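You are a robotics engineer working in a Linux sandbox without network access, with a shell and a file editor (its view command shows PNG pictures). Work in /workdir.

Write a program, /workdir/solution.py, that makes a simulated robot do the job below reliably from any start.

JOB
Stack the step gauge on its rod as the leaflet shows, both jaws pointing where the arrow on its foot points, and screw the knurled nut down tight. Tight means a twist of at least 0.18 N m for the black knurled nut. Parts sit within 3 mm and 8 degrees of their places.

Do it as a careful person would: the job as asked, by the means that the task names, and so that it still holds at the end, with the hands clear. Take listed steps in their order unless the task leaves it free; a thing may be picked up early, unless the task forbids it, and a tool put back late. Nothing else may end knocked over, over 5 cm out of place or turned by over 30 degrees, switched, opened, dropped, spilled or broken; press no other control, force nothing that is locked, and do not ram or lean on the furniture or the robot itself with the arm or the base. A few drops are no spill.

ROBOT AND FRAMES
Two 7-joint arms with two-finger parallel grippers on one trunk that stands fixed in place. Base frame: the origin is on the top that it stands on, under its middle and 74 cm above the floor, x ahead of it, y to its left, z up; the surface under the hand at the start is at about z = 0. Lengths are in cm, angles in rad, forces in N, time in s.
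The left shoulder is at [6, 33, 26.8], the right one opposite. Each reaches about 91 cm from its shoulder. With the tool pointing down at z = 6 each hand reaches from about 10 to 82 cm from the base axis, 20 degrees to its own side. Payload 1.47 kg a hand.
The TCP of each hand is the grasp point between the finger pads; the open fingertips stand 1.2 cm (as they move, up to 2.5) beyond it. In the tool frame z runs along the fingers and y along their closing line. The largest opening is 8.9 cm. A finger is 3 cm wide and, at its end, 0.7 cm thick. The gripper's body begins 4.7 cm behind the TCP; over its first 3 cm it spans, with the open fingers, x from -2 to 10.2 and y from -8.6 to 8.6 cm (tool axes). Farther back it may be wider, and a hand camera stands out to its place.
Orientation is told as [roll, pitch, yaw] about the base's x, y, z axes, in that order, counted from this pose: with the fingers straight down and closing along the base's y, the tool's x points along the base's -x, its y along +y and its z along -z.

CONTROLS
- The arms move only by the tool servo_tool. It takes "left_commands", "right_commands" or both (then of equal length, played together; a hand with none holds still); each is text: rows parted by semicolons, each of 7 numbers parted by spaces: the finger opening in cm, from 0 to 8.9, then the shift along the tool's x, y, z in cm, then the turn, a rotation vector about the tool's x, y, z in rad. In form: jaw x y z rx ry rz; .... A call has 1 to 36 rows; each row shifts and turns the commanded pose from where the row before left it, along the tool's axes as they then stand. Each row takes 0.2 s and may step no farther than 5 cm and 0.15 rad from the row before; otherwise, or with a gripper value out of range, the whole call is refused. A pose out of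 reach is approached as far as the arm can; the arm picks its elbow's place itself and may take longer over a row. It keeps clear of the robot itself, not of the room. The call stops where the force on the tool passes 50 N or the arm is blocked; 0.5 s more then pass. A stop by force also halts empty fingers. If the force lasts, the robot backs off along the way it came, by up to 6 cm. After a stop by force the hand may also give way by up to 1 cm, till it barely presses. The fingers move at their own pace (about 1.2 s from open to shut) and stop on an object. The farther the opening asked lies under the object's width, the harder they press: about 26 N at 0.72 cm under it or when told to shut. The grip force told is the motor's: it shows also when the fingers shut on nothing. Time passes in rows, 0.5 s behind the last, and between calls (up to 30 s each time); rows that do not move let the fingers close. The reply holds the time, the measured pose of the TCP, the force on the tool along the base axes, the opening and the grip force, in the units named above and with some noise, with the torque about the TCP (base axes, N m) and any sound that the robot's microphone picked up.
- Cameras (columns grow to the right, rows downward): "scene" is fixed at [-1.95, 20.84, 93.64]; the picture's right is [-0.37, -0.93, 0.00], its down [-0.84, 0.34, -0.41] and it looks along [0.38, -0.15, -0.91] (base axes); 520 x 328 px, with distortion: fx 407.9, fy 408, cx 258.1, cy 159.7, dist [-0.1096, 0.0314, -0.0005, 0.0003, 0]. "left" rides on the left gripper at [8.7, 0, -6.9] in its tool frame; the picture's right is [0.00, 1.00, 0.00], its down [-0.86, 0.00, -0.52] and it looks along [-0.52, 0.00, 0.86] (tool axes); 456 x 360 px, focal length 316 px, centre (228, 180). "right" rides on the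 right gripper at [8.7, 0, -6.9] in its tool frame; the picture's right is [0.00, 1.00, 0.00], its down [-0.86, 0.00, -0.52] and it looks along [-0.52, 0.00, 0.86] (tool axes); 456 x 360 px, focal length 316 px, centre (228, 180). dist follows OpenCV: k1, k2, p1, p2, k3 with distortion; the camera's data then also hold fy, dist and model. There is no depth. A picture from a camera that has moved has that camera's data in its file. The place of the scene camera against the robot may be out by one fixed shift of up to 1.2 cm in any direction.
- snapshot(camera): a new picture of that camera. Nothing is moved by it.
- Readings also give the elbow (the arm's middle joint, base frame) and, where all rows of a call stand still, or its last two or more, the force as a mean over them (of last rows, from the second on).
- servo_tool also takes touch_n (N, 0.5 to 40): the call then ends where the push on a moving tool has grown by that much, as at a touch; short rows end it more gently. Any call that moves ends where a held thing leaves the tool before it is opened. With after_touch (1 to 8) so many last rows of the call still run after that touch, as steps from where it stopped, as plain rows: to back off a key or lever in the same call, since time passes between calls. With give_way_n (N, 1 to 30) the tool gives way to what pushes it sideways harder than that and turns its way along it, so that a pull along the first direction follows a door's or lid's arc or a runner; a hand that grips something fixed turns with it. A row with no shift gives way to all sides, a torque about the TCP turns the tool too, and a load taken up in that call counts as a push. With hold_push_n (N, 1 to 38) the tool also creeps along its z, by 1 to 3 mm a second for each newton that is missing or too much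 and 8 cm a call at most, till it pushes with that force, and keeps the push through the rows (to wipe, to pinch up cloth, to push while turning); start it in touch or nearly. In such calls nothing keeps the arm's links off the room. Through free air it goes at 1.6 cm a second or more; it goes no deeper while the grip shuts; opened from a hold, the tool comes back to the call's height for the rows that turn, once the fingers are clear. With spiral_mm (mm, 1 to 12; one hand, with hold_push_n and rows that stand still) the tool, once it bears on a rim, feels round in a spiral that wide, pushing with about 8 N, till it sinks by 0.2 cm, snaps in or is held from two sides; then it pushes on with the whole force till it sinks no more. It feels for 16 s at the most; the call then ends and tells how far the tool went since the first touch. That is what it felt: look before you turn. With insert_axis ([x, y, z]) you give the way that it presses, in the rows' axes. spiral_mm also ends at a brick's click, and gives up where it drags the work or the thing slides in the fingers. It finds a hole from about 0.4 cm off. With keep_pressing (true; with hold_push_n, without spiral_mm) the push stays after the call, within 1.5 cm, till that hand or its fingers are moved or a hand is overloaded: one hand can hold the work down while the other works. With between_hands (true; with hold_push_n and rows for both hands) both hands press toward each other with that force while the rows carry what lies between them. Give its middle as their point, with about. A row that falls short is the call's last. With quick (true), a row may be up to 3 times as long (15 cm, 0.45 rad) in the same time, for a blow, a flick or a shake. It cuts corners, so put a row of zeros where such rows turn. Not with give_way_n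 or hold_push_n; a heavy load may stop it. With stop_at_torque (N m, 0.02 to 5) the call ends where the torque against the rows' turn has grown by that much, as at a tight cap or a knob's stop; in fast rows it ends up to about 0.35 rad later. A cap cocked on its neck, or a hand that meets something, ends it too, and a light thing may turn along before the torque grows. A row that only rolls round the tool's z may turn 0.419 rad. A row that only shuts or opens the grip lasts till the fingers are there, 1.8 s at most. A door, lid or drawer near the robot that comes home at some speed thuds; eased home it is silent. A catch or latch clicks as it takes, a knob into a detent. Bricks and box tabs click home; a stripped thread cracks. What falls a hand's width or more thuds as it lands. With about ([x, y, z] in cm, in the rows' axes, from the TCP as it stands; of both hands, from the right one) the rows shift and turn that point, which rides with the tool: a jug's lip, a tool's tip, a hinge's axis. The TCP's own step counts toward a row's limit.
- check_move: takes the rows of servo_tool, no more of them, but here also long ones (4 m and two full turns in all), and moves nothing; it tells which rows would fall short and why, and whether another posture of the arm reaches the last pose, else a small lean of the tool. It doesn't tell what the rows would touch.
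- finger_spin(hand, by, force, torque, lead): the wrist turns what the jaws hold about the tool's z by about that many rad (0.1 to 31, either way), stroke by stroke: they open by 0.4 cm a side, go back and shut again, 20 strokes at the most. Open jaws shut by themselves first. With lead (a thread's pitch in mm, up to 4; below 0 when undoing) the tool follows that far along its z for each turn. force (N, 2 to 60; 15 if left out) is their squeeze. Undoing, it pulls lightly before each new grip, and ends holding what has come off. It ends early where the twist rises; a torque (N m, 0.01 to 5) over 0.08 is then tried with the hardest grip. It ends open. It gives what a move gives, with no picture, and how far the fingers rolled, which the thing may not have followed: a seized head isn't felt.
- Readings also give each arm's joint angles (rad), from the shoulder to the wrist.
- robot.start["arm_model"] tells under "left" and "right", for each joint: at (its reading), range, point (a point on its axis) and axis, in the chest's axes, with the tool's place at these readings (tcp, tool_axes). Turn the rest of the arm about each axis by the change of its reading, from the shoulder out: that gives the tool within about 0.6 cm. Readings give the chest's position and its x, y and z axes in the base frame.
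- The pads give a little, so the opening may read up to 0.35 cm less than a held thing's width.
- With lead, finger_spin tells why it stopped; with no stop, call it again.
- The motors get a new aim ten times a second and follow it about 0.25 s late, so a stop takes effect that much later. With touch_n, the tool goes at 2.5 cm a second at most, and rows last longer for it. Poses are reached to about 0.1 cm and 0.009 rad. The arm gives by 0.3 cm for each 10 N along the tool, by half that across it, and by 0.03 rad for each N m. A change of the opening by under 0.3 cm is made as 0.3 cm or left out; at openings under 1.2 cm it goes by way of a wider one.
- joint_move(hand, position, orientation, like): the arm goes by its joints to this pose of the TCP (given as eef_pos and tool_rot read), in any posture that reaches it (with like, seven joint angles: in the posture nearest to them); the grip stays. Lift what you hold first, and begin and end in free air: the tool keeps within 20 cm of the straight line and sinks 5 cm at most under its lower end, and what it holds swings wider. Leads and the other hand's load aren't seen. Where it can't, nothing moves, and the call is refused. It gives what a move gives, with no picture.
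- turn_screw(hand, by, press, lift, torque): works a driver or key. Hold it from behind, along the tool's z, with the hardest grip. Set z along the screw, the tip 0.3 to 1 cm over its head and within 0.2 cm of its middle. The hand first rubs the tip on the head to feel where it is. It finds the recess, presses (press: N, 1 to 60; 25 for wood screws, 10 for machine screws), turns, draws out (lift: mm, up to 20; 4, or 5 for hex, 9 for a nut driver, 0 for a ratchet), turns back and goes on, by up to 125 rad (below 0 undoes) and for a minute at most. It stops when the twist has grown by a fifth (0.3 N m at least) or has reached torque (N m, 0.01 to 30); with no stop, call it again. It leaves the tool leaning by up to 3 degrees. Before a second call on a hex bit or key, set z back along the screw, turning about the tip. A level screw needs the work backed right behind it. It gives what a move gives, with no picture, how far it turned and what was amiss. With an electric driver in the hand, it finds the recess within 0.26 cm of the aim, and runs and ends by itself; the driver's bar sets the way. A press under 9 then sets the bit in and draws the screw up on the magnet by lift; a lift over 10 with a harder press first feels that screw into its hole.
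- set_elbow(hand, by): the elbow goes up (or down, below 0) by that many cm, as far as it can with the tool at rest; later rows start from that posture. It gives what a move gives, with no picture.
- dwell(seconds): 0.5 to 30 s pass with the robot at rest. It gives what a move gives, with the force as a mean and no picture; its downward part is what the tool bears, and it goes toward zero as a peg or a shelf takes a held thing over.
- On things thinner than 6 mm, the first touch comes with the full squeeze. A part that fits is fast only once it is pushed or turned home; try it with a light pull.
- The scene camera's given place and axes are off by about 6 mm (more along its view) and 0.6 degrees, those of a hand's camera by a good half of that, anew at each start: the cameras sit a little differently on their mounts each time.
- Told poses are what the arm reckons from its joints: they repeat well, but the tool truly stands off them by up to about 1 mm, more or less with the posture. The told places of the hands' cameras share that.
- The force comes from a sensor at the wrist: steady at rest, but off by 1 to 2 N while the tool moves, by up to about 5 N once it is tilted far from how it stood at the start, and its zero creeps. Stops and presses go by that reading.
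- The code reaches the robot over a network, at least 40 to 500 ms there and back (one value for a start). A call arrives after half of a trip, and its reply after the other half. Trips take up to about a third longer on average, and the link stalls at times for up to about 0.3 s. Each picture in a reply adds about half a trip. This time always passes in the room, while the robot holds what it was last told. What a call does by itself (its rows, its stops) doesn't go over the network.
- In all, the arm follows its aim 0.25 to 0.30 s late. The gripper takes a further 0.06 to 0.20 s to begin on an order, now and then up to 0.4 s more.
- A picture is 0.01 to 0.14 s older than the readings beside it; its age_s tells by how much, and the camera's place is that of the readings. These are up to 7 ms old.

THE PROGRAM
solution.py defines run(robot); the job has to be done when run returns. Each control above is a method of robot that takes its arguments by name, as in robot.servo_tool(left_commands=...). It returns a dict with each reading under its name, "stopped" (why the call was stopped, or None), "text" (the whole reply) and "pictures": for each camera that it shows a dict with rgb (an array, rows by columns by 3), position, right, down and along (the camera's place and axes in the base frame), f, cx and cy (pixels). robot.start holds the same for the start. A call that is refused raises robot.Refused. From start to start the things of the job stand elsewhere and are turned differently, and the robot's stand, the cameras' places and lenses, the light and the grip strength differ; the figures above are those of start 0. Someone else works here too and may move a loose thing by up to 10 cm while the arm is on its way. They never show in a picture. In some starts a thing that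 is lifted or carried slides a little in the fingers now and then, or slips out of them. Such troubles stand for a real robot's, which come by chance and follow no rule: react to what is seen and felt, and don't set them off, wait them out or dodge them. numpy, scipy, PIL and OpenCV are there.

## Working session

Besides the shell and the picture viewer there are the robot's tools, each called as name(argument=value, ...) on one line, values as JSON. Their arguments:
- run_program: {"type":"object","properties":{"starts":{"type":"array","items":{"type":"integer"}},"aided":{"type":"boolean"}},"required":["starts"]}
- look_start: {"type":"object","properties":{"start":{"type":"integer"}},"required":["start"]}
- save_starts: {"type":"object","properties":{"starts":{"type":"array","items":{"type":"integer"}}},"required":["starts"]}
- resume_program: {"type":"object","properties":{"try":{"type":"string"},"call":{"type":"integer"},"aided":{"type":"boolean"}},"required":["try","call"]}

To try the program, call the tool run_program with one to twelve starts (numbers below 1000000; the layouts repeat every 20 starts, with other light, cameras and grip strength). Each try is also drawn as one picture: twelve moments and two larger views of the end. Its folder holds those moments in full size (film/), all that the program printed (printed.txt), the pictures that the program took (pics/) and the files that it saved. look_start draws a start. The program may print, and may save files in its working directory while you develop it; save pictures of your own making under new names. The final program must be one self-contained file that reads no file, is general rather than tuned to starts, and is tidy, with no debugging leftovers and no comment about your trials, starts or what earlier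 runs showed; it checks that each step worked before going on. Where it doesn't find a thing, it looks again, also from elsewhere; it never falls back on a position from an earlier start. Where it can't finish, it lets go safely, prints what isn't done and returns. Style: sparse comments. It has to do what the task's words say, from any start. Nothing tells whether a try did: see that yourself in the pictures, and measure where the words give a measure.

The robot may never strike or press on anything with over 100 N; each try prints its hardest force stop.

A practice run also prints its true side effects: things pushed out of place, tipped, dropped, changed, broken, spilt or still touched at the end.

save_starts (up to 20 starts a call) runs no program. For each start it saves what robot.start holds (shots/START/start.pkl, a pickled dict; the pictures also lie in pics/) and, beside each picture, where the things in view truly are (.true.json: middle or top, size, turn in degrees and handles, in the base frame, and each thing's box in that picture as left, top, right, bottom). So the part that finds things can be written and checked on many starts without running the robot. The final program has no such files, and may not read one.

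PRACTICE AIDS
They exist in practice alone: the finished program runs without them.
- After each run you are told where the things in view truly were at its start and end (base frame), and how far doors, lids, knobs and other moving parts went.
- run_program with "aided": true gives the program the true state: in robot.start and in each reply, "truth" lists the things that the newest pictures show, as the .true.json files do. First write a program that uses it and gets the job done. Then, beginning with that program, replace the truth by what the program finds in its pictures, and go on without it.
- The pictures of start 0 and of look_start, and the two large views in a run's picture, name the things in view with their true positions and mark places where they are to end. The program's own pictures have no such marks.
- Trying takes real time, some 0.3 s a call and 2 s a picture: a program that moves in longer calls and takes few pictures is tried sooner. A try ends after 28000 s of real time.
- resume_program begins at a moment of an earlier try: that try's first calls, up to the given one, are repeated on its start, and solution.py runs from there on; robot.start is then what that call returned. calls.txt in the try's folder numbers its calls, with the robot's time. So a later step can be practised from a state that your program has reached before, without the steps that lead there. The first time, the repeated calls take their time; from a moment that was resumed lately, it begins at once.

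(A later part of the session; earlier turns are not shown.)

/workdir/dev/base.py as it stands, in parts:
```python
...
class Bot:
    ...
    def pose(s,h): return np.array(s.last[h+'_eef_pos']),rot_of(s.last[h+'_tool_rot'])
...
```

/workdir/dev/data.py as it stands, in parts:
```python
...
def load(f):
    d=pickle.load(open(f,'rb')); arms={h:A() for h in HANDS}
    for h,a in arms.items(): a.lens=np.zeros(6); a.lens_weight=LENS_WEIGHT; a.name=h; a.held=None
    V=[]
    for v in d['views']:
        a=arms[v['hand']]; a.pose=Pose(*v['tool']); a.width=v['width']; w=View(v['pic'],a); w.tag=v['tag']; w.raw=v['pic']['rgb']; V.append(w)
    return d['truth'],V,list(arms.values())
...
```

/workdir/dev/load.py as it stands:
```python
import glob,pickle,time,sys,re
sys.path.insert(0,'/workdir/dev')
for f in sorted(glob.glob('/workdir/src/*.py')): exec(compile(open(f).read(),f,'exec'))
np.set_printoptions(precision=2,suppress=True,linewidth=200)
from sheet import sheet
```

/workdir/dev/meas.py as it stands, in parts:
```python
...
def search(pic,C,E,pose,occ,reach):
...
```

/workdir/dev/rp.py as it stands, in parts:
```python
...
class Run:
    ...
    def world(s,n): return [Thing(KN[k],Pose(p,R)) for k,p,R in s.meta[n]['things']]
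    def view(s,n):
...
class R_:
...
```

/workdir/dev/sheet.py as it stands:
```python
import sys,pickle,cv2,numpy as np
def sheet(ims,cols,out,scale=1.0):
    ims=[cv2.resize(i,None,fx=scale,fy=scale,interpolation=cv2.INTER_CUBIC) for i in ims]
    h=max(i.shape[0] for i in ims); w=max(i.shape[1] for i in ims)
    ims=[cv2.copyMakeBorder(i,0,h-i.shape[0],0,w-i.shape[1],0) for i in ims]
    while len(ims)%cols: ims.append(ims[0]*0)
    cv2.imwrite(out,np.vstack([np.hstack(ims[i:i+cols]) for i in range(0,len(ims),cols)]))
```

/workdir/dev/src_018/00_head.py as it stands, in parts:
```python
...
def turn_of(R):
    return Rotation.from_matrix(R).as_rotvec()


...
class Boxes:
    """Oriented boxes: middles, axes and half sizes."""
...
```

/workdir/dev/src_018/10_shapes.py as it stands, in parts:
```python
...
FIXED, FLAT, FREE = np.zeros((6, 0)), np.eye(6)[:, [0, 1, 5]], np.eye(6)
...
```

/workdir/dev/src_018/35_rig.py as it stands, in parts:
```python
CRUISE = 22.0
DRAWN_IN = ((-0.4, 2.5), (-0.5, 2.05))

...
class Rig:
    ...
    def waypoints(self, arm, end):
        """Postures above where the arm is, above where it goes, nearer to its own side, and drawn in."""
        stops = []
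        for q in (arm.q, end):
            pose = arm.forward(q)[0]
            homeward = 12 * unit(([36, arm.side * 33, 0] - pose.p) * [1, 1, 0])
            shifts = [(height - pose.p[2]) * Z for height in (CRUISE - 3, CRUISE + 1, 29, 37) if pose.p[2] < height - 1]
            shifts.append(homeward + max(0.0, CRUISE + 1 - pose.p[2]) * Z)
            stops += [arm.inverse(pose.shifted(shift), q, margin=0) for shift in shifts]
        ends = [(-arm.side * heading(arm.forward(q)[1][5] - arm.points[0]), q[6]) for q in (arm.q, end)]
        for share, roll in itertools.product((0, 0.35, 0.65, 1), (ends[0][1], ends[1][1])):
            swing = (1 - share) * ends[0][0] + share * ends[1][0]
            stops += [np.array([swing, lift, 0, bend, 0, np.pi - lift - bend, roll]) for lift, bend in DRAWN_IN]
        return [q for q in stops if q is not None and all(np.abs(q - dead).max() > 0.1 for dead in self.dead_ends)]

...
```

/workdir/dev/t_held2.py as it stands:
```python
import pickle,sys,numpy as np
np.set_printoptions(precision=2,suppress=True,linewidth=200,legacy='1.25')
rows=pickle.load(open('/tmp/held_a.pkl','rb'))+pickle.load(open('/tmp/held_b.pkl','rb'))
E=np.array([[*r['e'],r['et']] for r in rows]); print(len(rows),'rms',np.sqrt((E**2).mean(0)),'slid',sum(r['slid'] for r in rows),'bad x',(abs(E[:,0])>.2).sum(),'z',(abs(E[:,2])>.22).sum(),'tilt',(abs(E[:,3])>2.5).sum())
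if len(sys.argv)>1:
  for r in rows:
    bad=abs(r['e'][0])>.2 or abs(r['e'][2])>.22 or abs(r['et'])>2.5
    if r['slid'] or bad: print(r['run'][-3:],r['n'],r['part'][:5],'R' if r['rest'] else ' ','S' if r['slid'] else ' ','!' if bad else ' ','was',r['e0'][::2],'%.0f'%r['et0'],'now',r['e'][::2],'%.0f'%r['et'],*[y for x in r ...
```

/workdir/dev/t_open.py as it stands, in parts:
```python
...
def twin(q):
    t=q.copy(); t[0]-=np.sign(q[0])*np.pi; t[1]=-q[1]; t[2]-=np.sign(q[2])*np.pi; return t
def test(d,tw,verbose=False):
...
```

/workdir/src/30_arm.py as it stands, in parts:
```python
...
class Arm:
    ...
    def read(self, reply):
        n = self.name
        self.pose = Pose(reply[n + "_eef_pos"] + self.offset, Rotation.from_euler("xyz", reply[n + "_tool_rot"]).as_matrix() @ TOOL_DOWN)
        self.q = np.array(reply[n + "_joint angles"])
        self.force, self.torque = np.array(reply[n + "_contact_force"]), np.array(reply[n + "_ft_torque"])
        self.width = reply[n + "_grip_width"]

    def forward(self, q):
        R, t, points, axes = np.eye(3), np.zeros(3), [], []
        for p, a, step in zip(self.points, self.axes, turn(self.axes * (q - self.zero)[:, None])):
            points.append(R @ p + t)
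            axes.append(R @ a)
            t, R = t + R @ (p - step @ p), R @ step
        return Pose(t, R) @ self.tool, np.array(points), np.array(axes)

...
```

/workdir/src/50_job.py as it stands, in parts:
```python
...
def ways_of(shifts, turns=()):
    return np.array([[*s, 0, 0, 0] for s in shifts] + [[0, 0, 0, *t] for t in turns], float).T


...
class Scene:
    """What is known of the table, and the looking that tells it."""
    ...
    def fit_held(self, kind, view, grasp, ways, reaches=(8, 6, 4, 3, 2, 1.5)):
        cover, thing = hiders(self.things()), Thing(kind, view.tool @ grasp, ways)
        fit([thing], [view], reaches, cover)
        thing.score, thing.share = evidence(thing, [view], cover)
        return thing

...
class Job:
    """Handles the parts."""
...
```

```bash
cd /workdir; python3 dev/sm.py 022 | cut -c1-260
```

```text
240 !#4[foot, leaflet and boards were not all fo] !#7[foot, leaflet and boards were not all fo] !#10[foot, leaflet and boards were not all fo] !#13[foot, leaflet and boards were not all fo] !#16[foot, leaflet and boards were not all fo] NOTE the foot, the leaf
241 SURVEY | 30R20. | jawR0. | 20L-30 L60 | 20L0. | 10L0. | jawR0. | 15L30 M R s ok | collarR10 L60 | collarR0. | nutR40 L40 | nutR-10 L60 | nutR0. END 8 113.868843919
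242 SURVEY | 30L30. | jawR0 !#108[fingers missed jaw] SURVEY | jawR0. | 20L60. | 10L47 M R s ok | jawR0. | 15L0 M !#392[15 mm steel block has slipped out] SURVEY | 15L60 L-20 !#450[15 mm steel block has slipped out] SURVEY | 15L0. | collarR0 M !#556[collar has
243 SURVEY | 30R60. | jawR0. R | 20L-20. | 10L10. | jawR49 L0 | jawR0. | 15L0. | collarL0. | nutR0. END 8 89.326135789
245 SURVEY R | 30L20. | jawR0. | 20L-20. | 10L0. | jawR10. | 15L0. | collarR10 L60 | collarR0. | nutR0. END 8 107.174942401
246 SURVEY | 30L30. | jawR0 L0 | jawR0. | 20L60. | 10L10. | jawR0. | 15L0. | collarR0. | nutR16. END 8 95.456567717
247 SURVEY | 30L30 L30 | 30L20. DRAG#129 | jawL0. | 20L20 M R s ok | 10L30 L-20 | 10L0. | jawR0 !#343[fingers missed jaw] SURVEY | jawR-5 L30 | jawR-10 L60 | jawR0. | 15L0 M (0.20 0.08) | collarR0. | nutR0. END 8 129.756665902
248 SURVEY | 30L20 M !#57[30 mm steel block has slipped out] SURVEY | 30L-30 L60 | 30L20. | jawL0. | 20L38 R SLID#257 L60 R | 20L-20 M !#299[20 mm ceramic block has slipped out] SURVEY | 20L-10 M SLID#359 s ok | 10L-10. | jawR35 L50 | jawR0 M SLID#482 s ok | 1
249 SURVEY | 30L-30 L60 !#71[30 mm steel block is not where it was] SURVEY | 30L20. | jawR0. | 20L-20. | 10L10. | jawR0. | 15L0. | collarR10 L60 | collarR0. | nutR0 L0 | nutR-10 L60 | nutR0. END 8 139.599446819
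252 SURVEY R | 30L30 M SLID#61 s ok | jawL0 M SLID#118 s ok | 20L-20 !#169[20 mm ceramic block has slipped out] SURVEY | 20L-20. | 10L48 M sx17 !#525[bore of 10 mm carbide block was not found] M sx17 !#764[bore of 10 mm carbide block was not found] L10 | 10L0.
255 SURVEY | 30L-30 L60 | 30L30. | jawR0. | 20L-20. | 10L50 L-20 | 10L0. | jawR0. | 15L0. | collarR0. | nutR20. END 8 100.436757784
259 SURVEY | 30L30. | jawR0. | 20L-20. | 10L0. | jawR0. | 15L0. | collarR0. | nutR20. END 8 107.09326302
```

```bash
cd /workdir; export OMP_NUM_THREADS=1 OPENBLAS_NUM_THREADS=1; cp -r src dev/src_022; cat > /tmp/t2.py <<'E'
exec(open('dev/load.py').read())
exec(open('dev/rp.py').read())
st=pickle.load(open('shots/240/start.pkl','rb'))
r=R_(); r.start=st
job=Job(r); rig=job.rig
L,R=rig.arms
for lift,bend in (*DRAWN_IN,(0,1.7),(0,1.9),(0,2.1),(0,2.3)):
    print(lift,bend,L.forward(np.array([0,lift,0,bend,0,np.pi-lift-bend,0]))[0].p, L.forward(np.array([-2,lift,2,bend,0,np.pi-lift-bend,0]))[0].p)
E
python3 /tmp/t2.py; grep -n "10 mm\|10L\|pick\|place\|TROUBLE\|taken\|held\|SLID\|still\|moved" runs/022_start252/log.txt | sed -n 55,130p | cut -c1-200
```

```text
-0.4 2.5 [40.52 32.98 20.55] [31.85 40.66  4.36]
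-0.5 2.05 [38.25 32.98 38.81] [38.37 36.7  15.69]
0 1.7 [53.82 32.98 34.69] [53.83 32.98 34.7 ]
0 1.9 [53.78 32.98 27.68] [53.78 32.98 27.69]
0 2.1 [52.34 32.98 20.82] [52.35 32.98 20.82]
0 2.3 [49.57 32.98 14.38] [49.57 32.98 14.38]
460:DBG still 0.62
461:DBG moved 0.58 0.72
462:held 10 mm c err [-0.1  -0.    0.06] t0.0/15.0 score 0.0 0.00
467:DBG still 0.63
468:DBG moved 0.51 0.71
469:held 10 mm c err [-0.06  0.02  0.02] t0.0/15.0 score 0.0 0.00
513:DBG still 0.64
514:DBG moved 0.51 0.71
515:held 10 mm c err [-0.09  0.04  0.02] t0.0/14.0 score 0.0 0.00
571:DBG still 0.63
572:DBG moved 0.50 0.72
573:held 10 mm c err [-0.08  0.02 -0.04] t0.0/14.0 score 0.0 0.00
589:DBG still 0.63
590:DBG moved 0.51 0.72
591:held 10 mm c err [-0.12  0.03 -0.05] t0.0/14.0 score 0.0 0.00
651:DBG still 0.63
652:DBG moved 0.52 0.74
653:held 10 mm c err [-0.09 -0.01 -0.01] t0.0/14.0 score 0.0 0.00
707:DBG still 0.62
708:DBG moved 0.51 0.72
709:held 10 mm c err [-0.08 -0.01 -0.02] t0.0/14.0 score 0.0 0.00
725:DBG still 0.62
726:DBG moved 0.51 0.72
727:held 10 mm c err [-0.1  -0.01  0.01] t0.0/14.0 score 0.0 0.00
745:DBG still 0.62
746:DBG moved 0.50 0.70
747:held 10 mm c err [-0.11  0.03 -0.01] t0.0/14.0 score 0.0 0.00
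769:DBG still 0.63
770:DBG moved 0.51 0.70
771:held 10 mm c err [-0.1   0.05 -0.02] t0.0/14.0 score 0.0 0.00
791:DBG still 0.62
792:DBG moved 0.57 0.70
793:held 10 mm c err [-0.1   0.07 -0.02] t0.0/14.0 score 0.0 0.00
817:DBG still 0.62
818:DBG moved 0.62 0.70
819:held 10 mm c err [-0.08  0.06 -0.03] t0.0/14.0 score 0.0 0.00
837:DBG still 0.64
838:DBG moved 0.51 0.72
839:held 10 mm c err [-0.12  0.04  0.06] t0.0/14.0 score 0.0 0.00
863:DBG still 0.61
864:DBG moved 0.49 0.71
865:held 10 mm c err [-0.11  0.06  0.  ] t0.0/14.0 score 0.0 0.00
893:DBG still 0.64
894:DBG moved 0.52 0.72
895:held 10 mm c err [-0.1   0.02  0.05] t0.0/14.0 score 0.0 0.00
917:DBG still 0.62
918:DBG moved 0.50 0.70
919:held 10 mm c err [-0.13  0.04  0.07] t0.0/14.0 score 0.0 0.00
939:DBG still 0.63
940:DBG moved 0.53 0.73
941:held 10 mm c err [-0.1   0.   -0.04] t0.0/14.0 score 0.0 0.00
963:DBG still 0.61
964:DBG moved 0.61 0.70
965:held 10 mm c err [-0.08  0.02  0.04] t0.0/14.0 score 0.0 0.00
985:DBG still 0.62
986:DBG moved 0.51 0.71
987:held 10 mm c err [-0.09  0.03  0.08] t0.0/14.0 score 0.0 0.00
988:TROUBLE the bore of the 10 mm carbide block was not found
992:DBG still 0.61
993:DBG moved 0.49 0.71
994:held 10 mm c err [-0.14 -0.03 -0.03] t0.0/14.0 score 0.0 0.00
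995:place True lean 10 [27.17 -6.79 11.03]
999:DBG still 0.61
1000:DBG moved 0.49 0.71
1001:held 10 mm c err [-0.12  0.03 -0.03] t0.0/14.0 score 0.0 0.00
1006:DBG still 0.63
1007:DBG moved 0.50 0.72
1008:held 10 mm c err [-0.13  0.04  0.04] t0.0/14.0 score 0.0 0.00
1064:DBG still 0.64
1065:DBG moved 0.51 0.72
1066:held 10 mm c err [-0.1   0.01  0.01] t0.0/14.0 score 0.0 0.00
1128:DBG still 0.62
1129:DBG moved 0.51 0.72
1130:held 10 mm c err [-0.15 -0.    0.04] t0.0/13.0 score 0.0 0.00
1146:DBG still 0.63
1147:DBG moved 0.52 0.73
```

```bash
cd /workdir; sed -n 405,600p runs/022_start252/log.txt | grep -v "servo l" | cut -c1-200 | head -130
```

```text
  feel 7.17 7.20 [-0.1  0.1 -0.3] [-0.04  0.13  0.  ]
down 4.7 True [ 0.4 -0.5 -0.2] [-0.04  0.13  0.  ]
down 2.2 True [-0.2  0.  -0.4] [-0.04  0.12  0.  ]
down 0.5 True [-0.2  0.  -0.4] [-0.04  0.12  0.  ]
  feel 0.41 0.44 [-0.2 -0.1 -0.4] [-0.04  0.12  0.  ]
  feel 0.27 0.32 [-0.2 -0.1  0. ] [-0.04  0.12  0.  ]
  feel 0.14 0.21 [-0.1  0.   0. ] [-0.04  0.12  0.  ]
  feel -0.00 0.13 [-0.2 -0.1  1.3] [-0.04  0.12  0.  ]
  feel -0.10 0.12 [-1.   1.4  5. ] [-0.04  0.12  0.  ]
  feel -0.08 0.12 [ 0.5 -0.6  2.7] [-0.07  0.16  0.  ]
seated 0.12 [-0.07  0.16  0.  ]
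  #257 snapshot left
probe F [ 0.7 -0.6  2.3] T [-0.08 -0.01  0.03] part-foot [0.  0.  7.2] tilt 178 foot [27.1, -7.1, 7.3] 173.0 0
  #260 snapshot left
sits 20 mm ceramic block 0.14 0.2 share 0.87 [-0.03  0.14  0.  ]
  #262 542s joint l [27.92, 6.23, 20.52] [0.005, -0.005, -1.838] F [-0.7, -0.3, 0.0] T [0.07, -0.11, 0.0] w 8.88 0.0   dq 0.03
  #263 548s joint l [34.89, 9.03, 9.37] [0.002, 0.018, 0.087] F [-0.4, 0.1, -0.1] T [0.0, -0.07, 0.0] w 8.88 0.1   dq 0.16
  #264 snapshot left
  #265 551s joint l [34.84, 9.11, 9.44] [0.002, 0.017, 1.66] F [-0.4, 0.2, -0.1] T [-0.02, -0.07, 0.0] w 8.88 0.0   dq 0.06
  #266 snapshot left
inspect 10 mm c err [-0.01  0.1  -0.04] t47.6/52.0 score 9.3 0.75 2 {'nut': 0.7, 'colla': -3.0, '15 mm': 4.5}
pick 10 mm carbide block left lean 48 [0.   0.64 2.28] 2.4 2.4
  #268 559s joint l [34.98, 9.01, 22.97] [0.0, 0.019, 1.66] F [-0.3, 0.2, -0.5] T [-0.02, -0.04, 0.0] w 3.21 0.0   dq 0.02
  #269 564s joint l [35.61, 7.95, 19.0] [-0.047, 0.83, -1.255] F [-0.8, 0.8, -0.8] T [0.01, -0.06, -0.05] w 3.21 0.1   dq 0.03
  #270 565s joint l [35.61, 7.99, 9.2] [-0.049, 0.834, -1.255] F [-1.3, 0.9, -1.1] T [0.03, -0.1, -0.1] w 3.21 0.2   dq 0.03
  #271 snapshot left
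hover 10 mm c err [-0.03  0.11 -0.04] t47.6/52.0 score 8.8 0.75 7.9 0.76 [-0.03 -0.01  0.  ]
  #275 snapshot left
taken 10 mm c err [-0.16  0.07  0.03] t37.8/52.0 score 9.3 0.82 329
  #277 snapshot left
DBG still 0.72
held 10 mm c err [-0.16 -0.03  0.04] t37.8/52.0 score 0.0 0.00
place True lean 10 [27.18 -6.83 11.03]
  #278 579s joint l [35.55, 7.95, 23.01] [-0.049, 0.829, -1.232] F [-0.9, 1.2, -1.1] T [-0.02, -0.05, -0.03] w 2.4 27.3   dq 0.02
  #279 581s joint l [27.28, -6.86, 23.06] [0.002, 0.166, -1.686] F [-0.2, 0.1, 0.3] T [-0.02, -0.04, -0.01] w 2.4 27.7   dq 0.01
  #280 582s joint l [27.28, -6.84, 19.97] [-0.002, 0.171, -1.686] F [-0.5, 0.2, -0.4] T [-0.02, -0.08, -0.02] w 2.4 27.6   dq 0.01
  #281 snapshot left
DBG still 0.62
DBG moved 0.58 0.72
held 10 mm c err [-0.1  -0.    0.06] t0.0/15.0 score 0.0 0.00
foot1 foot err [-0.06 -0.   -0.01] yaw 0.40 t0.0 score 31.4 0.91 0.9097138797381356
foot foot err [-0.06  0.01 -0.01] yaw 0.40 t0.0 score 31.8 0.00
  #283 snapshot left
DBG still 0.63
DBG moved 0.51 0.71
held 10 mm c err [-0.06  0.02  0.02] t0.0/15.0 score 0.0 0.00
foot1 foot err [-0.04  0.03 -0.01] yaw 0.49 t0.0 score 28.5 0.91 0.9114952316024293
foot foot err [-0.05  0.03 -0.01] yaw 0.49 t0.0 score 31.8 0.00
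search [0. 0. 0.]
  feel 6.65 6.66 [-0.2 -0.1  0.1] [0. 0. 0.]
  feel 6.52 6.52 [-0.4 -0.2 -0.1] [0. 0. 0.]
  feel 6.38 6.39 [-0.3 -1.   0.5] [0. 0. 0.]
  feel 6.26 6.35 [-1.4 -2.4  1.8] [-0.   -0.01  0.  ]
  feel 6.17 6.13 [-1.  -2.3  0.7] [-0.03 -0.07  0.  ]
  feel 6.06 6.01 [-0.7 -1.4  0.6] [-0.05 -0.1   0.  ]
  feel 5.94 5.91 [-0.5 -0.8  0.1] [-0.06 -0.12  0.  ]
  feel 5.81 5.79 [-0.2 -0.5  0. ] [-0.07 -0.13  0.  ]
  feel 5.67 5.71 [-0.4  0.1  0.9] [-0.07 -0.14  0.  ]
  feel 5.56 5.67 [-0.6  0.7  2.4] [-0.07 -0.14  0.  ]
  feel 5.50 5.61 [0.3 0.  3.6] [-0.09 -0.11  0.  ]
  feel 5.47 5.58 [0.3 0.  2.9] [-0.09 -0.11  0.  ]
  feel 5.42 5.52 [-0.5  1.5  5.2] [-0.09 -0.11  0.  ]
  feel 5.44 5.49 [ 1.5 -1.5  2.4] [-0.1  -0.07  0.  ]
  feel 5.38 5.48 [0.3 0.7 5.3] [-0.07 -0.11  0.  ]
  feel 5.40 5.50 [0.5 0.1 3.6] [-0.06 -0.08  0.  ]
  feel 5.38 5.49 [0.7 0.1 3.5] [-0.03 -0.07  0.  ]
  feel 5.35 5.48 [-0.8  0.   5.3] [ 0.   -0.07  0.  ]
  #305 snapshot left
DBG still 0.64
DBG moved 0.51 0.71
held 10 mm c err [-0.09  0.04  0.02] t0.0/14.0 score 0.0 0.00
search [-0.32  0.    0.  ]
  feel 6.55 6.45 [-0.3  0.1 -0.2] [-0.04 -0.32  0.  ]
  feel 6.41 6.33 [-0.4  0.  -0.2] [-0.04 -0.32  0.  ]
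  feel 6.27 6.25 [-0.4  0.2  0. ] [-0.04 -0.32  0.  ]
  feel 6.13 6.24 [-0.8  0.7  2.1] [-0.04 -0.32  0.  ]
  feel 6.06 6.21 [-1.5  2.1  5. ] [-0.06 -0.29  0.  ]
  feel 6.08 6.05 [-0.1  0.5  0. ] [-0.1  -0.25  0.  ]
  feel 5.94 5.90 [-0.2  1.2  0.5] [-0.1  -0.24  0.  ]
  feel 5.82 5.81 [0.  1.1 0.9] [-0.1  -0.22  0.  ]
  feel 5.71 5.71 [0.1 1.3 1.2] [-0.1  -0.21  0.  ]
  feel 5.61 5.67 [0.  1.2 2.2] [-0.1  -0.19  0.  ]
  feel 5.54 5.64 [-0.1  1.1  2.9] [-0.1  -0.15  0.  ]
  feel 5.49 5.61 [-0.2  1.   3. ] [-0.1  -0.12  0.  ]
  feel 5.45 5.58 [-0.4  2.   4.8] [-0.11 -0.08  0.  ]
  feel 5.45 5.55 [ 1.7 -1.5  2.4] [-0.12 -0.04  0.  ]
  feel 5.39 5.54 [0.3 0.8 5.2] [-0.08 -0.07  0.  ]
  feel 5.41 5.49 [ 1.9 -1.7  2.5] [-0.07 -0.04  0.  ]
  feel 5.35 5.49 [0.4 1.  5.4] [-0.03 -0.08  0.  ]
  feel 5.38 5.47 [-0.3 -0.8  3.4] [-0.01 -0.04  0.  ]
  feel 5.35 5.46 [-0.4 -0.9  3.2] [-0.02 -0.07  0.  ]
  feel 5.31 5.46 [0.2 1.1 5.5] [-0.04 -0.11  0.  ]
  feel 5.34 5.44 [0.3 1.1 5.2] [-0.03 -0.07  0.  ]
  feel 5.36 5.43 [-0.5 -0.8  3.3] [-0.02 -0.04  0.  ]
  feel 5.32 5.43 [0.5 0.3 3.8] [-0.04 -0.06  0.  ]
  feel 5.30 5.43 [-0.8  0.3  5.3] [-0.02 -0.05  0.  ]
  feel 5.32 5.42 [0.5 0.5 3.7] [-0.05 -0.04  0.  ]
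  feel 5.30 5.42 [-0.8  0.3  5.4] [-0.02 -0.02  0.  ]
  #333 snapshot left
DBG still 0.63
DBG moved 0.50 0.72
held 10 mm c err [-0.08  0.02 -0.04] t0.0/14.0 score 0.0 0.00
search [0.32 0.   0.  ]
  feel 6.45 6.54 [-0.6 -1.4  2.5] [0.04 0.32 0.  ]
  feel 6.39 6.53 [-1.   0.2  4.8] [0.02 0.28 0.  ]
  feel 6.40 6.53 [ 0.3 -1.1  4.3] [-0.01  0.29  0.  ]
  feel 6.39 6.53 [ 0.  -1.   4.4] [-0.    0.25  0.  ]
  feel 6.39 6.53 [-0.9  0.2  4.9] [-0.    0.22  0.  ]
  feel 6.40 6.54 [ 0.  -1.1  4.4] [-0.04  0.22  0.  ]
  #341 snapshot left
DBG still 0.63
DBG moved 0.51 0.72
held 10 mm c err [-0.12  0.03 -0.05] t0.0/14.0 score 0.0 0.00
search [-0.16 -0.28  0.  ]
  feel 6.74 6.72 [-0.3  0.1  0.1] [ 0.26 -0.19  0.  ]
  feel 6.61 6.55 [-0.2  0.3  0.1] [ 0.26 -0.19  0.  ]
  feel 6.47 6.45 [-0.4  0.3  0.1] [ 0.26 -0.19  0.  ]
  feel 6.34 6.43 [-0.1 -0.5  2. ] [ 0.26 -0.19  0.  ]
```

```bash
cd /workdir; cat dev/ov_held.py; cat dev/ov.py | head -30; cat dev/t_held.sh; cat dev/t_held.py 2>/dev/null
```

```text
exec(open('/workdir/dev/rp.py').read())
_cmp=lambda *a,**k:None
tiles=[]
for spec in sys.argv[1:]:
    name,n=spec.split(':'); n=int(n); r=Run(name if '_' in name else '017_start'+name); v=r.view(n); a=v.arm
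    sc=Scene.__new__(Scene); sc.rig=R_(); a.feel_held=lambda:None; W=r.world(n); sc.things=lambda but=None:W; sc.rig.picture=lambda arm:v
    old=Thing(a.held,v.tool@a.grasp); v.held=Boxes()
    free=sc.fit_held(a.held,v,a.grasp,ways_of(v.tool.R.T,[v.tool.R[:,1]]))
    c=v.project(old.middle).astype(int); K=3; h=62
    x0,y0=np.clip(c-h,0,v.size-2*h); im=cv2.resize(v.raw[y0:y0+2*h,x0:x0+2*h],None,fx=K,fy=K,interpolation=cv2.INTER_CUBIC)[...,::-1].copy()
    for t,col in((old,(0,200,0)),(free,(0,0,255))):
        for u in v.visible(t,hiders(W))[1]: cv2.circle(im,tuple((((u-[x0,y0])+.5)*K).astype(int).tolist()),1,col,-1)
    cv2.putText(im,spec+' %.1f'%np.degrees(turn_of(free.pose.R@old.pose.R.T)@v.tool.R[:,1]),(4,14),0,.5,(255,0,0),1); tiles.append(im)
while len(tiles)%4: tiles.append(tiles[0]*0)
cv2.imwrite('/workdir/v/a.png',np.vstack([np.hstack(tiles[i:i+4]) for i in range(0,len(tiles),4)]))
# ov.py RUN:call[:radius] ... overlays the model of that moment on snapshots
exec(open('/workdir/dev/rp.py').read())
ims=[]
for a in sys.argv[1:]:
    name,n,*rr=a.split(':'); r=Run(name); n=last_snap(r,int(n)); v=r.view(n); W=r.world(n); held=[]
    if v.arm.held: held=[Thing(v.arm.held,v.tool@v.arm.grasp)]; v.held=Boxes()
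    v.raw=np.uint8(255*(v.raw/255)**.75)
    im=draw(v,[t for t in W if t.kind not in(BENCH,LEAFLET)]+held,Boxes(),sc=2)
    k=int(rr[0])*2 if rr else 0
    im=cv2.resize(im[max(0,360-k-60):360+k-60,456-k:456+k],(480,480)) if k else cv2.resize(im,(608,480),interpolation=cv2.INTER_AREA)
    ims.append(cv2.putText(im,'%s #%d %s'%(name[-3:],n,v.arm.name[0]),(5,20),0,.6,(0,0,255),2))
sheet(ims,3,'/workdir/v/a.png',1)
export OMP_NUM_THREADS=1 OPENBLAS_NUM_THREADS=1
R=($(ls -d runs/${RUNS:-017}* | xargs -n1 basename)); n=${#R[@]}
TAG=a python3 dev/t_held.py ${R[@]:0:$((n/2))} & TAG=b python3 dev/t_held.py ${R[@]:$((n/2))}; wait; python3 dev/t_held2.py $1
# replay of see_held against the truth: t_held.py RUN...
exec(open('/workdir/dev/rp.py').read())
import collections
_cmp=lambda *a,**k:None
EV=[]
def _log(*a): EV.append(a)
def truth_of(v,part,p):
    w={'30':'tall','20':'white','15':'short','10':'carbide'}.get(part.name[:2],part.name)
    c=[t for t in (v.truth or []) if w in t['name']]
    return min(c,key=lambda t:np.linalg.norm(p-t['centre'])) if c else None
rows=[]
for name in sys.argv[1:]:
  r=Run(name); grasp=None; sc=Scene.__new__(Scene); sc.rig=R_(); seq=0; keep={}
  for n in r.ns:
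    m=r.meta[n]
    if not m['held']: grasp=None; continue
    if not re.search(r'#%d snapshot \w+\n(held|taken|DBG)'%n,r.log): continue
    v=r.view(n); a=v.arm; resting=grasp is None or np.abs(m['grasp'][0]-0).sum()<0 
    if not resting: a.grasp=grasp
    else: seq=n
    a.feel_held=lambda:None; W=r.world(n); sc.things=lambda but=None:W; sc.rig.picture=lambda arm:v; del EV[:]
    old=v.tool@a.grasp
    if resting:
        flat=np.linalg.norm(turn_of(laid_flat(a.held,old.R)@old.R.T))<.015
        a.grasp=between_pads(a.held,a.grasp,a.span); sc.see_taken(a,flat); EV.append(('DBG','n%d'%len(a.looks.edges)))
    else: sc.see_held(a)
    grasp=a.grasp
    t=Thing(a.held,v.tool@grasp); g=truth_of(v,a.held,t.middle)
    if not g: continue
    gt=g['tilt'] if a.held.hub else min(g['tilt'],180-g['tilt'])
    e=(t.middle-g['centre'])@v.tool.R; et=np.degrees(t.tilt)-gt; o=Thing(a.held,old); e0=(o.middle-g['centre'])@v.tool.R; et0=np.degrees(o.tilt)-gt
    rows.append(dict(run=name,n=n,seq=seq,part=a.held.name,rest=resting,e=e,et=et,e0=e0,et0=et0,slid=('SLID',) in EV,ev=[x for x in EV if x[0]=='DBG']))
pickle.dump(rows,open('/tmp/held_%s.pkl'%os.environ.get('TAG','0'),'wb'))
```

```bash
cd /workdir; export OMP_NUM_THREADS=1 OPENBLAS_NUM_THREADS=1; python3 dev/ov_held.py 022_start252:275 022_start252:277 022_start252:281 022_start252:305
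```

```text
(no output)
```

View /workdir/v/a.png

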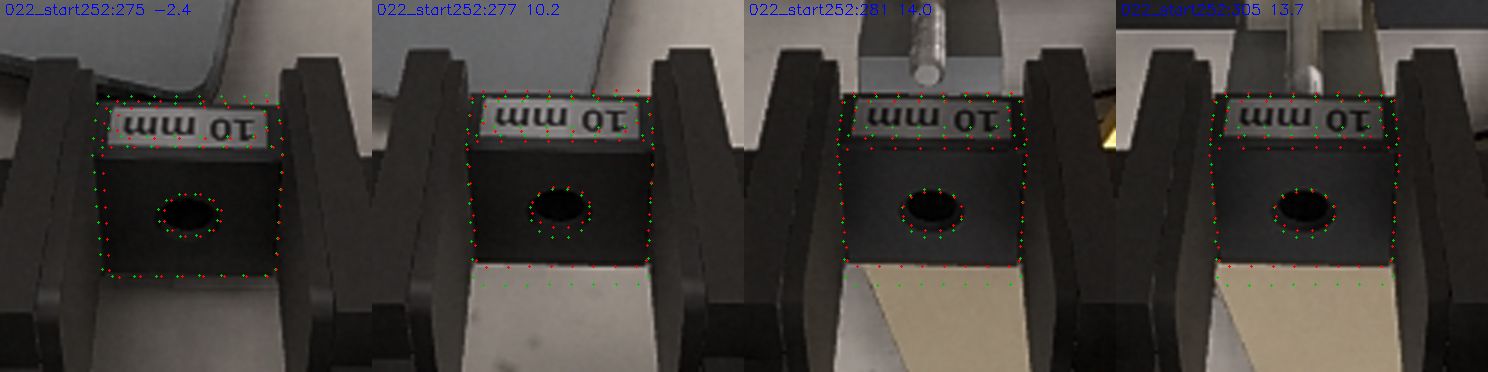

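```bash
cd /workdir; export OMP_NUM_THREADS=1 OPENBLAS_NUM_THREADS=1; cat dev/t_held2.py; cat > dev/t_fresh.py <<'E'
# for each logged held picture: model evidence at the logged grasp and at a fresh fit, with true errors
exec(open('/workdir/dev/rp.py').read())
def truth_of(v,part,p):
    w={'30':'tall','20':'white','15':'short','10':'carbide'}.get(part.name[:2],part.name)
    c=[t for t in (v.truth or []) if w in t['name']]
    return min(c,key=lambda t:np.linalg.norm(p-t['centre'])) if c else None
rows=[]
for name in sys.argv[2:]:
  r=Run(name); sc=Scene.__new__(Scene); seq=0; cnt=0
  for n in r.ns:
    m=r.meta[n]
    if not m['held']: continue
    if re.search(r'#%d snapshot \w+\ntaken'%n,r.log): seq=n; cnt=0; continue
    k=re.search(r'#%d snapshot \w+\nDBG still ([\d.]+)\n(DBG moved.*\n)?(SLID)?'%n,r.log)
    if not k: continue
    cnt+=1
    if cnt>5: continue
    v=r.view(n); a=v.arm; W=r.world(n); sc.things=lambda but=None:W; v.held=Boxes()
    old=sc.fit_held(a.held,v,a.grasp,FIXED,())
    new=sc.fit_held(a.held,v,a.grasp,ways_of(v.tool.R.T,[v.tool.R[:,1]]))
    g=truth_of(v,a.held,old.middle)
    if not g: continue
    gt=g['tilt'] if a.held.hub else min(g['tilt'],180-g['tilt'])
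    rows.append(dict(run=name,n=n,seq=seq,part=a.held.name,still=float(k[1]),slid=bool(k[3]),s0=old.score,h0=old.share,s1=new.score,h1=new.share,
      e0=(old.middle-g['centre'])@v.tool.R,e1=(new.middle-g['centre'])@v.tool.R,t0=np.degrees(old.tilt)-gt,t1=np.degrees(new.tilt)-gt,
      d=np.degrees(turn_of(new.pose.R@old.pose.R.T)@v.tool.R[:,1]),dp=(new.middle-old.middle)@v.tool.R))
pickle.dump(rows,open('/tmp/fresh_%s.pkl'%sys.argv[1],'wb'))
E
time (python3 dev/t_fresh.py a $(ls runs | grep -E '^(018)') $(ls runs | grep -E '^(017)' | head -6) & python3 dev/t_fresh.py b $(ls runs | grep -E '^022' | grep -v 240) $(ls runs | grep -E '^(017)' | tail -6); wait)
```

```text
import pickle,sys,numpy as np
np.set_printoptions(precision=2,suppress=True,linewidth=200,legacy='1.25')
rows=pickle.load(open('/tmp/held_a.pkl','rb'))+pickle.load(open('/tmp/held_b.pkl','rb'))
E=np.array([[*r['e'],r['et']] for r in rows]); print(len(rows),'rms',np.sqrt((E**2).mean(0)),'slid',sum(r['slid'] for r in rows),'bad x',(abs(E[:,0])>.2).sum(),'z',(abs(E[:,2])>.22).sum(),'tilt',(abs(E[:,3])>2.5).sum())
if len(sys.argv)>1:
  for r in rows:
    bad=abs(r['e'][0])>.2 or abs(r['e'][2])>.22 or abs(r['et'])>2.5
    if r['slid'] or bad: print(r['run'][-3:],r['n'],r['part'][:5],'R' if r['rest'] else ' ','S' if r['slid'] else ' ','!' if bad else ' ','was',r['e0'][::2],'%.0f'%r['et0'],'now',r['e'][::2],'%.0f'%r['et'],*[y for x in r['ev'] for y in x[1:]])
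real	0m21.775s
user	0m39.084s
sys	0m0.841s
```

```bash
cd /workdir; cat > /tmp/f2.py <<'E'
import pickle,sys,numpy as np
np.set_printoptions(precision=2,suppress=True,linewidth=200,legacy='1.25')
rows=pickle.load(open('/tmp/fresh_a.pkl','rb'))+pickle.load(open('/tmp/fresh_b.pkl','rb'))
rows=[r for r in rows if not r['slid']]
print(len(rows))
T=np.array([[r['t0'],r['t1'],r['e0'][0],r['e1'][0],r['e0'][2],r['e1'][2]] for r in rows]); print('rms',np.sqrt((T**2).mean(0)))
for r in rows:
    if abs(r['t0'])>3.5 or (abs(r['d'])>4 and r['h1']>r['h0']+0.04):
        print(r['run'][:3],r['run'][-3:],r['seq'],r['n'],r['part'][:5],'still %.2f'%r['still'],'sc %.1f %.1f sh %.2f %.2f'%(r['s0'],r['s1'],r['h0'],r['h1']),'d %.0f'%r['d'],'terr %.0f %.0f'%(r['t0'],r['t1']),r['e0'][::2],r['e1'][::2])
E
python3 /tmp/f2.py
```

```text
642
rms [4.55 3.95 0.21 0.17 0.18 0.15]
018 220 131 207 jaw still 0.20 sc -3.1 -1.6 sh 0.18 0.25 d 4 terr -44 -40 [0.47 0.65] [0.8  0.31]
018 220 131 210 jaw still 0.19 sc -3.9 -1.5 sh 0.14 0.26 d -8 terr -44 -36 [0.37 0.65] [0.16 0.9 ]
018 223 57 65 30 mm still 0.59 sc 7.5 7.7 sh 0.89 0.91 d -6 terr -6 -0 [0.   0.11] [-0.03  0.  ]
018 223 57 104 30 mm still 0.60 sc 7.0 7.0 sh 0.85 0.85 d -5 terr -5 1 [0.08 0.06] [ 0.04 -0.03]
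018 223 353 355 10 mm still 0.70 sc 8.4 9.2 sh 0.78 0.82 d -5 terr 0 5 [0.05 0.04] [-0.05  0.14]
022 242 447 449 15 mm still 0.10 sc -2.9 0.4 sh 0.15 0.35 d -16 terr 90 73 [ 4.88 -4.28] [ 3.43 -2.96]
022 246 393 401 colla still 0.61 sc 5.5 6.3 sh 0.74 0.79 d -5 terr -0 4 [-0.11 -0.02] [-0.01 -0.13]
022 252 275 277 10 mm still 0.72 sc 7.0 8.0 sh 0.70 0.76 d 10 terr -14 -4 [-0.16  0.04] [-0.17  0.23]
022 252 275 281 10 mm still 0.62 sc 7.2 9.0 sh 0.72 0.82 d 14 terr -15 -1 [-0.1   0.06] [0.01 0.1 ]
022 252 275 283 10 mm still 0.63 sc 7.5 8.7 sh 0.73 0.80 d 14 terr -15 -1 [-0.06  0.02] [0.07 0.06]
022 252 275 305 10 mm still 0.64 sc 7.6 8.8 sh 0.73 0.81 d 14 terr -14 -0 [-0.09  0.02] [0.04 0.05]
022 252 275 333 10 mm still 0.63 sc 7.6 8.9 sh 0.74 0.82 d 14 terr -14 -1 [-0.08 -0.04] [ 0.05 -0.  ]
```

```bash
cd /workdir; export OMP_NUM_THREADS=1 OPENBLAS_NUM_THREADS=1; python3 - <<'E'
import re
def sub(f,a,b):
    s=open(f).read(); assert s.count(a)==1,(f,a); open(f,'w').write(s.replace(a,b))
sub('src/35_rig.py','DRAWN_IN = ((-0.4, 2.5), (-0.5, 2.05))','DRAWN_IN = [(-0.4, 0.0, 2.5), (-0.5, 0.0, 2.05)]')
sub('src/35_rig.py','''        """Postures above where the arm is, above where it goes, nearer to its own side, and drawn in."""
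''','''        """Postures above where the arm is, above where it goes, nearer to its own side, and drawn in.

        A mirrored shoulder unwinds with the upper arm upright."""
''')
sub('src/35_rig.py','''        for share, roll in itertools.product((0, 0.35, 0.65, 1), (ends[0][1], ends[1][1])):
            swing = (1 - share) * ends[0][0] + share * ends[1][0]
            stops += [np.array([swing, lift, 0, bend, 0, np.pi - lift - bend, roll]) for lift, bend in DRAWN_IN]
''','''        shapes = DRAWN_IN + [(0.0, share * arm.q[2], 1.7) for share in (0, 0.7) if abs(arm.q[2]) > 1.5]
        for share, roll in itertools.product((0, 0.35, 0.65, 1), (ends[0][1], ends[1][1])):
            swing = (1 - share) * ends[0][0] + share * ends[1][0]
            stops += [np.clip([swing - elbow, lift, elbow, bend, 0, np.pi - lift - bend, roll], arm.low, arm.high)
                      for lift, elbow, bend in shapes]
''')
s=open('dev/t_open.py').read()
s=s.replace("t[0]-=np.sign(q[0])*np.pi; t[1]=-q[1]; t[2]-=np.sign(q[2])*np.pi","t[0]+=np.sign(q[2])*np.pi; t[1]=-q[1]; t[2]-=np.sign(q[2])*np.pi")
open('dev/t_open.py','w').write(s)
E
python3 dev/t_open.py 0 240;  timeout 200 python3 dev/t_open.py 1 0 1 2 4 6 9 14 1009 1033
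```

```text
    left [51.89 46.44 34.7 ] [-2.04  0.    1.75  1.7   0.    1.44 -2.48]
    left [39.15 56.77 32.56] [-1.51 -0.26  0.88  1.92 -0.    1.48 -2.  ]
    left [24. 60. 36.] [-0.98 -0.51 -0.    2.14 -0.    1.51 -1.52]
    right [ 29.12 -16.    41.49] [ 0.66 -0.35 -0.13  1.83  0.13  1.95 -2.57]
    right [ 24. -60.  36.] [-0.98 -0.51  0.    2.14  0.    1.51 -1.52]
    left [29.12 16.   41.49] [ 0.66 -0.36 -0.13  1.83  0.13  1.95 -2.57]
([1, 1], 6, np.float64(31.4))
    left [50.54 50.36 34.7 ] [-2.16  0.    1.79  1.7   0.    1.44 -2.42]
    left [38.09 58.2  32.42] [-1.57 -0.26  0.89  1.92 -0.    1.48 -1.97]
    left [24. 60. 36.] [-0.98 -0.51 -0.    2.14 -0.    1.51 -1.52]
    right [ 33.47 -12.5   26.37] [-0.78  0.03  1.41  1.92  0.03  1.75 -2.49]
    right [ 29.12 -16.    41.49] [ 0.66 -0.36 -0.13  1.83  0.13  1.95 -2.57]
    right [ 24. -60.  36.] [-0.98 -0.51  0.    2.14 -0.    1.51 -1.52]
    left [29.12 16.   41.49] [ 0.66 -0.35 -0.13  1.83  0.13  1.95 -2.57]
([1, 1], 7, np.float64(26.2))
    left [39.83 66.78 34.71] [ 1.35  0.   -2.14  1.7   0.    1.44  2.65]
    left [31.72 64.91 30.91] [ 0.18 -0.26 -1.07  1.92 -0.    1.48  0.56]
    left [24. 60. 36.] [-0.98 -0.51 -0.    2.14 -0.    1.51 -1.52]
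    right [ 29.12 -16.    41.49] [ 0.66 -0.36 -0.13  1.83  0.13  1.95 -2.57]
    right [ 24. -60.  36.] [-0.98 -0.51 -0.    2.14  0.    1.51 -1.52]
    left [29.12 16.   41.49] [ 0.66 -0.36 -0.13  1.83  0.13  1.95 -2.57]
([1, 1], 6, np.float64(29.7))
    left [48.   55.87 34.7 ] [-2.58  0.    2.08  1.7   0.    1.44 -2.61]
    left [36.49 60.37 31.15] [-1.78 -0.26  1.04  1.92 -0.    1.48 -2.07]
    left [24. 60. 36.] [-0.98 -0.51 -0.    2.14 -0.    1.51 -1.52]
    right [47.58 -9.41 34.69] [-1.46  0.    1.97  1.7   0.    1.44 -2.41]
    right [ 29.12 -16.    41.49] [ 0.66 -0.36 -0.13  1.83  0.13  1.95 -2.57]
    right [ 24. -60.  36.] [-0.98 -0.51 -0.    2.14  0.    1.51 -1.52]
    left [29.12 16.   41.49] [ 0.66 -0.35 -0.13  1.83  0.13  1.95 -2.57]
([1, 1], 7, np.float64(29.9))
    left [50.58 50.26 34.7 ] [-2.13  0.    1.76  1.7   0.    1.44 -2.62]
    left [38.11 58.15 32.55] [-1.55 -0.26  0.88  1.92 -0.    1.48 -2.07]
    left [24. 60. 36.] [-0.98 -0.51 -0.    2.14 -0.    1.51 -1.52]
    right [ 29.12 -16.    41.49] [ 0.66 -0.35 -0.13  1.83  0.13  1.95 -2.57]
    right [ 24. -60.  36.] [-0.98 -0.51 -0.    2.14  0.    1.51 -1.52]
    left [29.12 16.   41.49] [ 0.66 -0.35 -0.13  1.83  0.13  1.95 -2.57]
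([1, 1], 6, np.float64(31.4))
    left [51.75 46.88 34.69] [-2.06  0.    1.77  1.7   0.    1.44 -2.58]
    left [39.03 56.94 32.5 ] [-1.52 -0.26  0.88  1.92 -0.    1.48 -2.05]
    left [24. 60. 36.] [-0.98 -0.51 -0.    2.14 -0.    1.51 -1.52]
    right [ 29.12 -16.    41.49] [ 0.66 -0.35 -0.13  1.83  0.13  1.95 -2.57]
    right [ 24. -60.  36.] [-0.98 -0.51  0.    2.14  0.    1.51 -1.52]
    left [29.12 16.   41.49] [ 0.66 -0.36 -0.13  1.83  0.13  1.95 -2.57]
([1, 1], 6, np.float64(31.4))
    left [51.96 46.19 34.7 ] [-2.06  0.    1.78  1.7   0.    1.44 -2.3 ]
    left [39.22 56.69 32.47] [-1.52 -0.26  0.89  1.92 -0.    1.48 -1.91]
    left [24. 60. 36.] [-0.98 -0.51 -0.    2.14 -0.    1.51 -1.52]
    right [ 29.12 -16.    41.49] [ 0.66 -0.35 -0.13  1.83  0.13  1.95 -2.57]
    right [ 24. -60.  36.] [-0.98 -0.51 -0.    2.14 -0.    1.51 -1.52]
    left [29.12 16.   41.49] [ 0.66 -0.36 -0.13  1.83  0.13  1.95 -2.57]
([1, 1], 6, np.float64(31.3))
    left [36.68 42.97 38.8 ] [-0.31 -0.5   0.    2.05  0.    1.59 -1.52]
    left [24. 60. 36.] [-0.98 -0.51  0.    2.14 -0.    1.51 -1.52]
    right [ 48.59 -11.22  34.69] [ 2.37  0.   -1.9   1.7   0.    1.44  2.44]
    right [ 29.12 -16.    41.49] [ 0.66 -0.36 -0.13  1.83  0.13  1.95 -2.57]
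    right [ 24. -60.  36.] [-0.98 -0.51 -0.    2.14 -0.    1.51 -1.52]
    left [29.12 16.   41.49] [ 0.66 -0.36 -0.13  1.83  0.13  1.95 -2.57]
([1, 1], 6, np.float64(33.1))
    left [50.73 49.89 34.7 ] [-2.22  0.    1.86  1.7   0.    1.44 -2.59]
    left [38.24 58.07 32.13] [-1.6  -0.26  0.93  1.92 -0.    1.48 -2.06]
    left [24. 60. 36.] [-0.98 -0.51 -0.    2.14 -0.    1.51 -1.52]
    right [ 29.12 -16.    41.49] [ 0.66 -0.36 -0.13  1.83  0.13  1.95 -2.57]
    right [ 24. -60.  36.] [-0.98 -0.51 -0.    2.14  0.    1.51 -1.52]
    left [29.12 16.   41.49] [ 0.66 -0.36 -0.13  1.83  0.13  1.95 -2.57]
([1, 1], 6, np.float64(31.0))
    left [35.14 23.92 38.  ] [-2.16  0.65  2.7   2.11 -0.26  1.63 -2.53]
    left [49.53 52.82 34.69] [-2.4   0.    1.98  1.7   0.    1.44 -2.35]
    left [37.43 59.2  31.63] [-1.69 -0.26  0.99  1.92  0.    1.48 -1.94]
    left [24. 60. 36.] [-0.98 -0.51 -0.    2.14  0.    1.51 -1.52]
    right [ 48.57 -11.21  34.7 ] [-1.3   0.    1.77  1.7   0.    1.44 -2.49]
    right [ 29.12 -16.    41.49] [ 0.66 -0.36 -0.13  1.83  0.13  1.95 -2.57]
    right [ 24. -60.  36.] [-0.98 -0.51 -0.    2.14 -0.    1.51 -1.52]
    left [29.12 16.   41.49] [ 0.66 -0.36 -0.13  1.83  0.13  1.95 -2.57]
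([1, 1], 8, np.float64(30.4))
```

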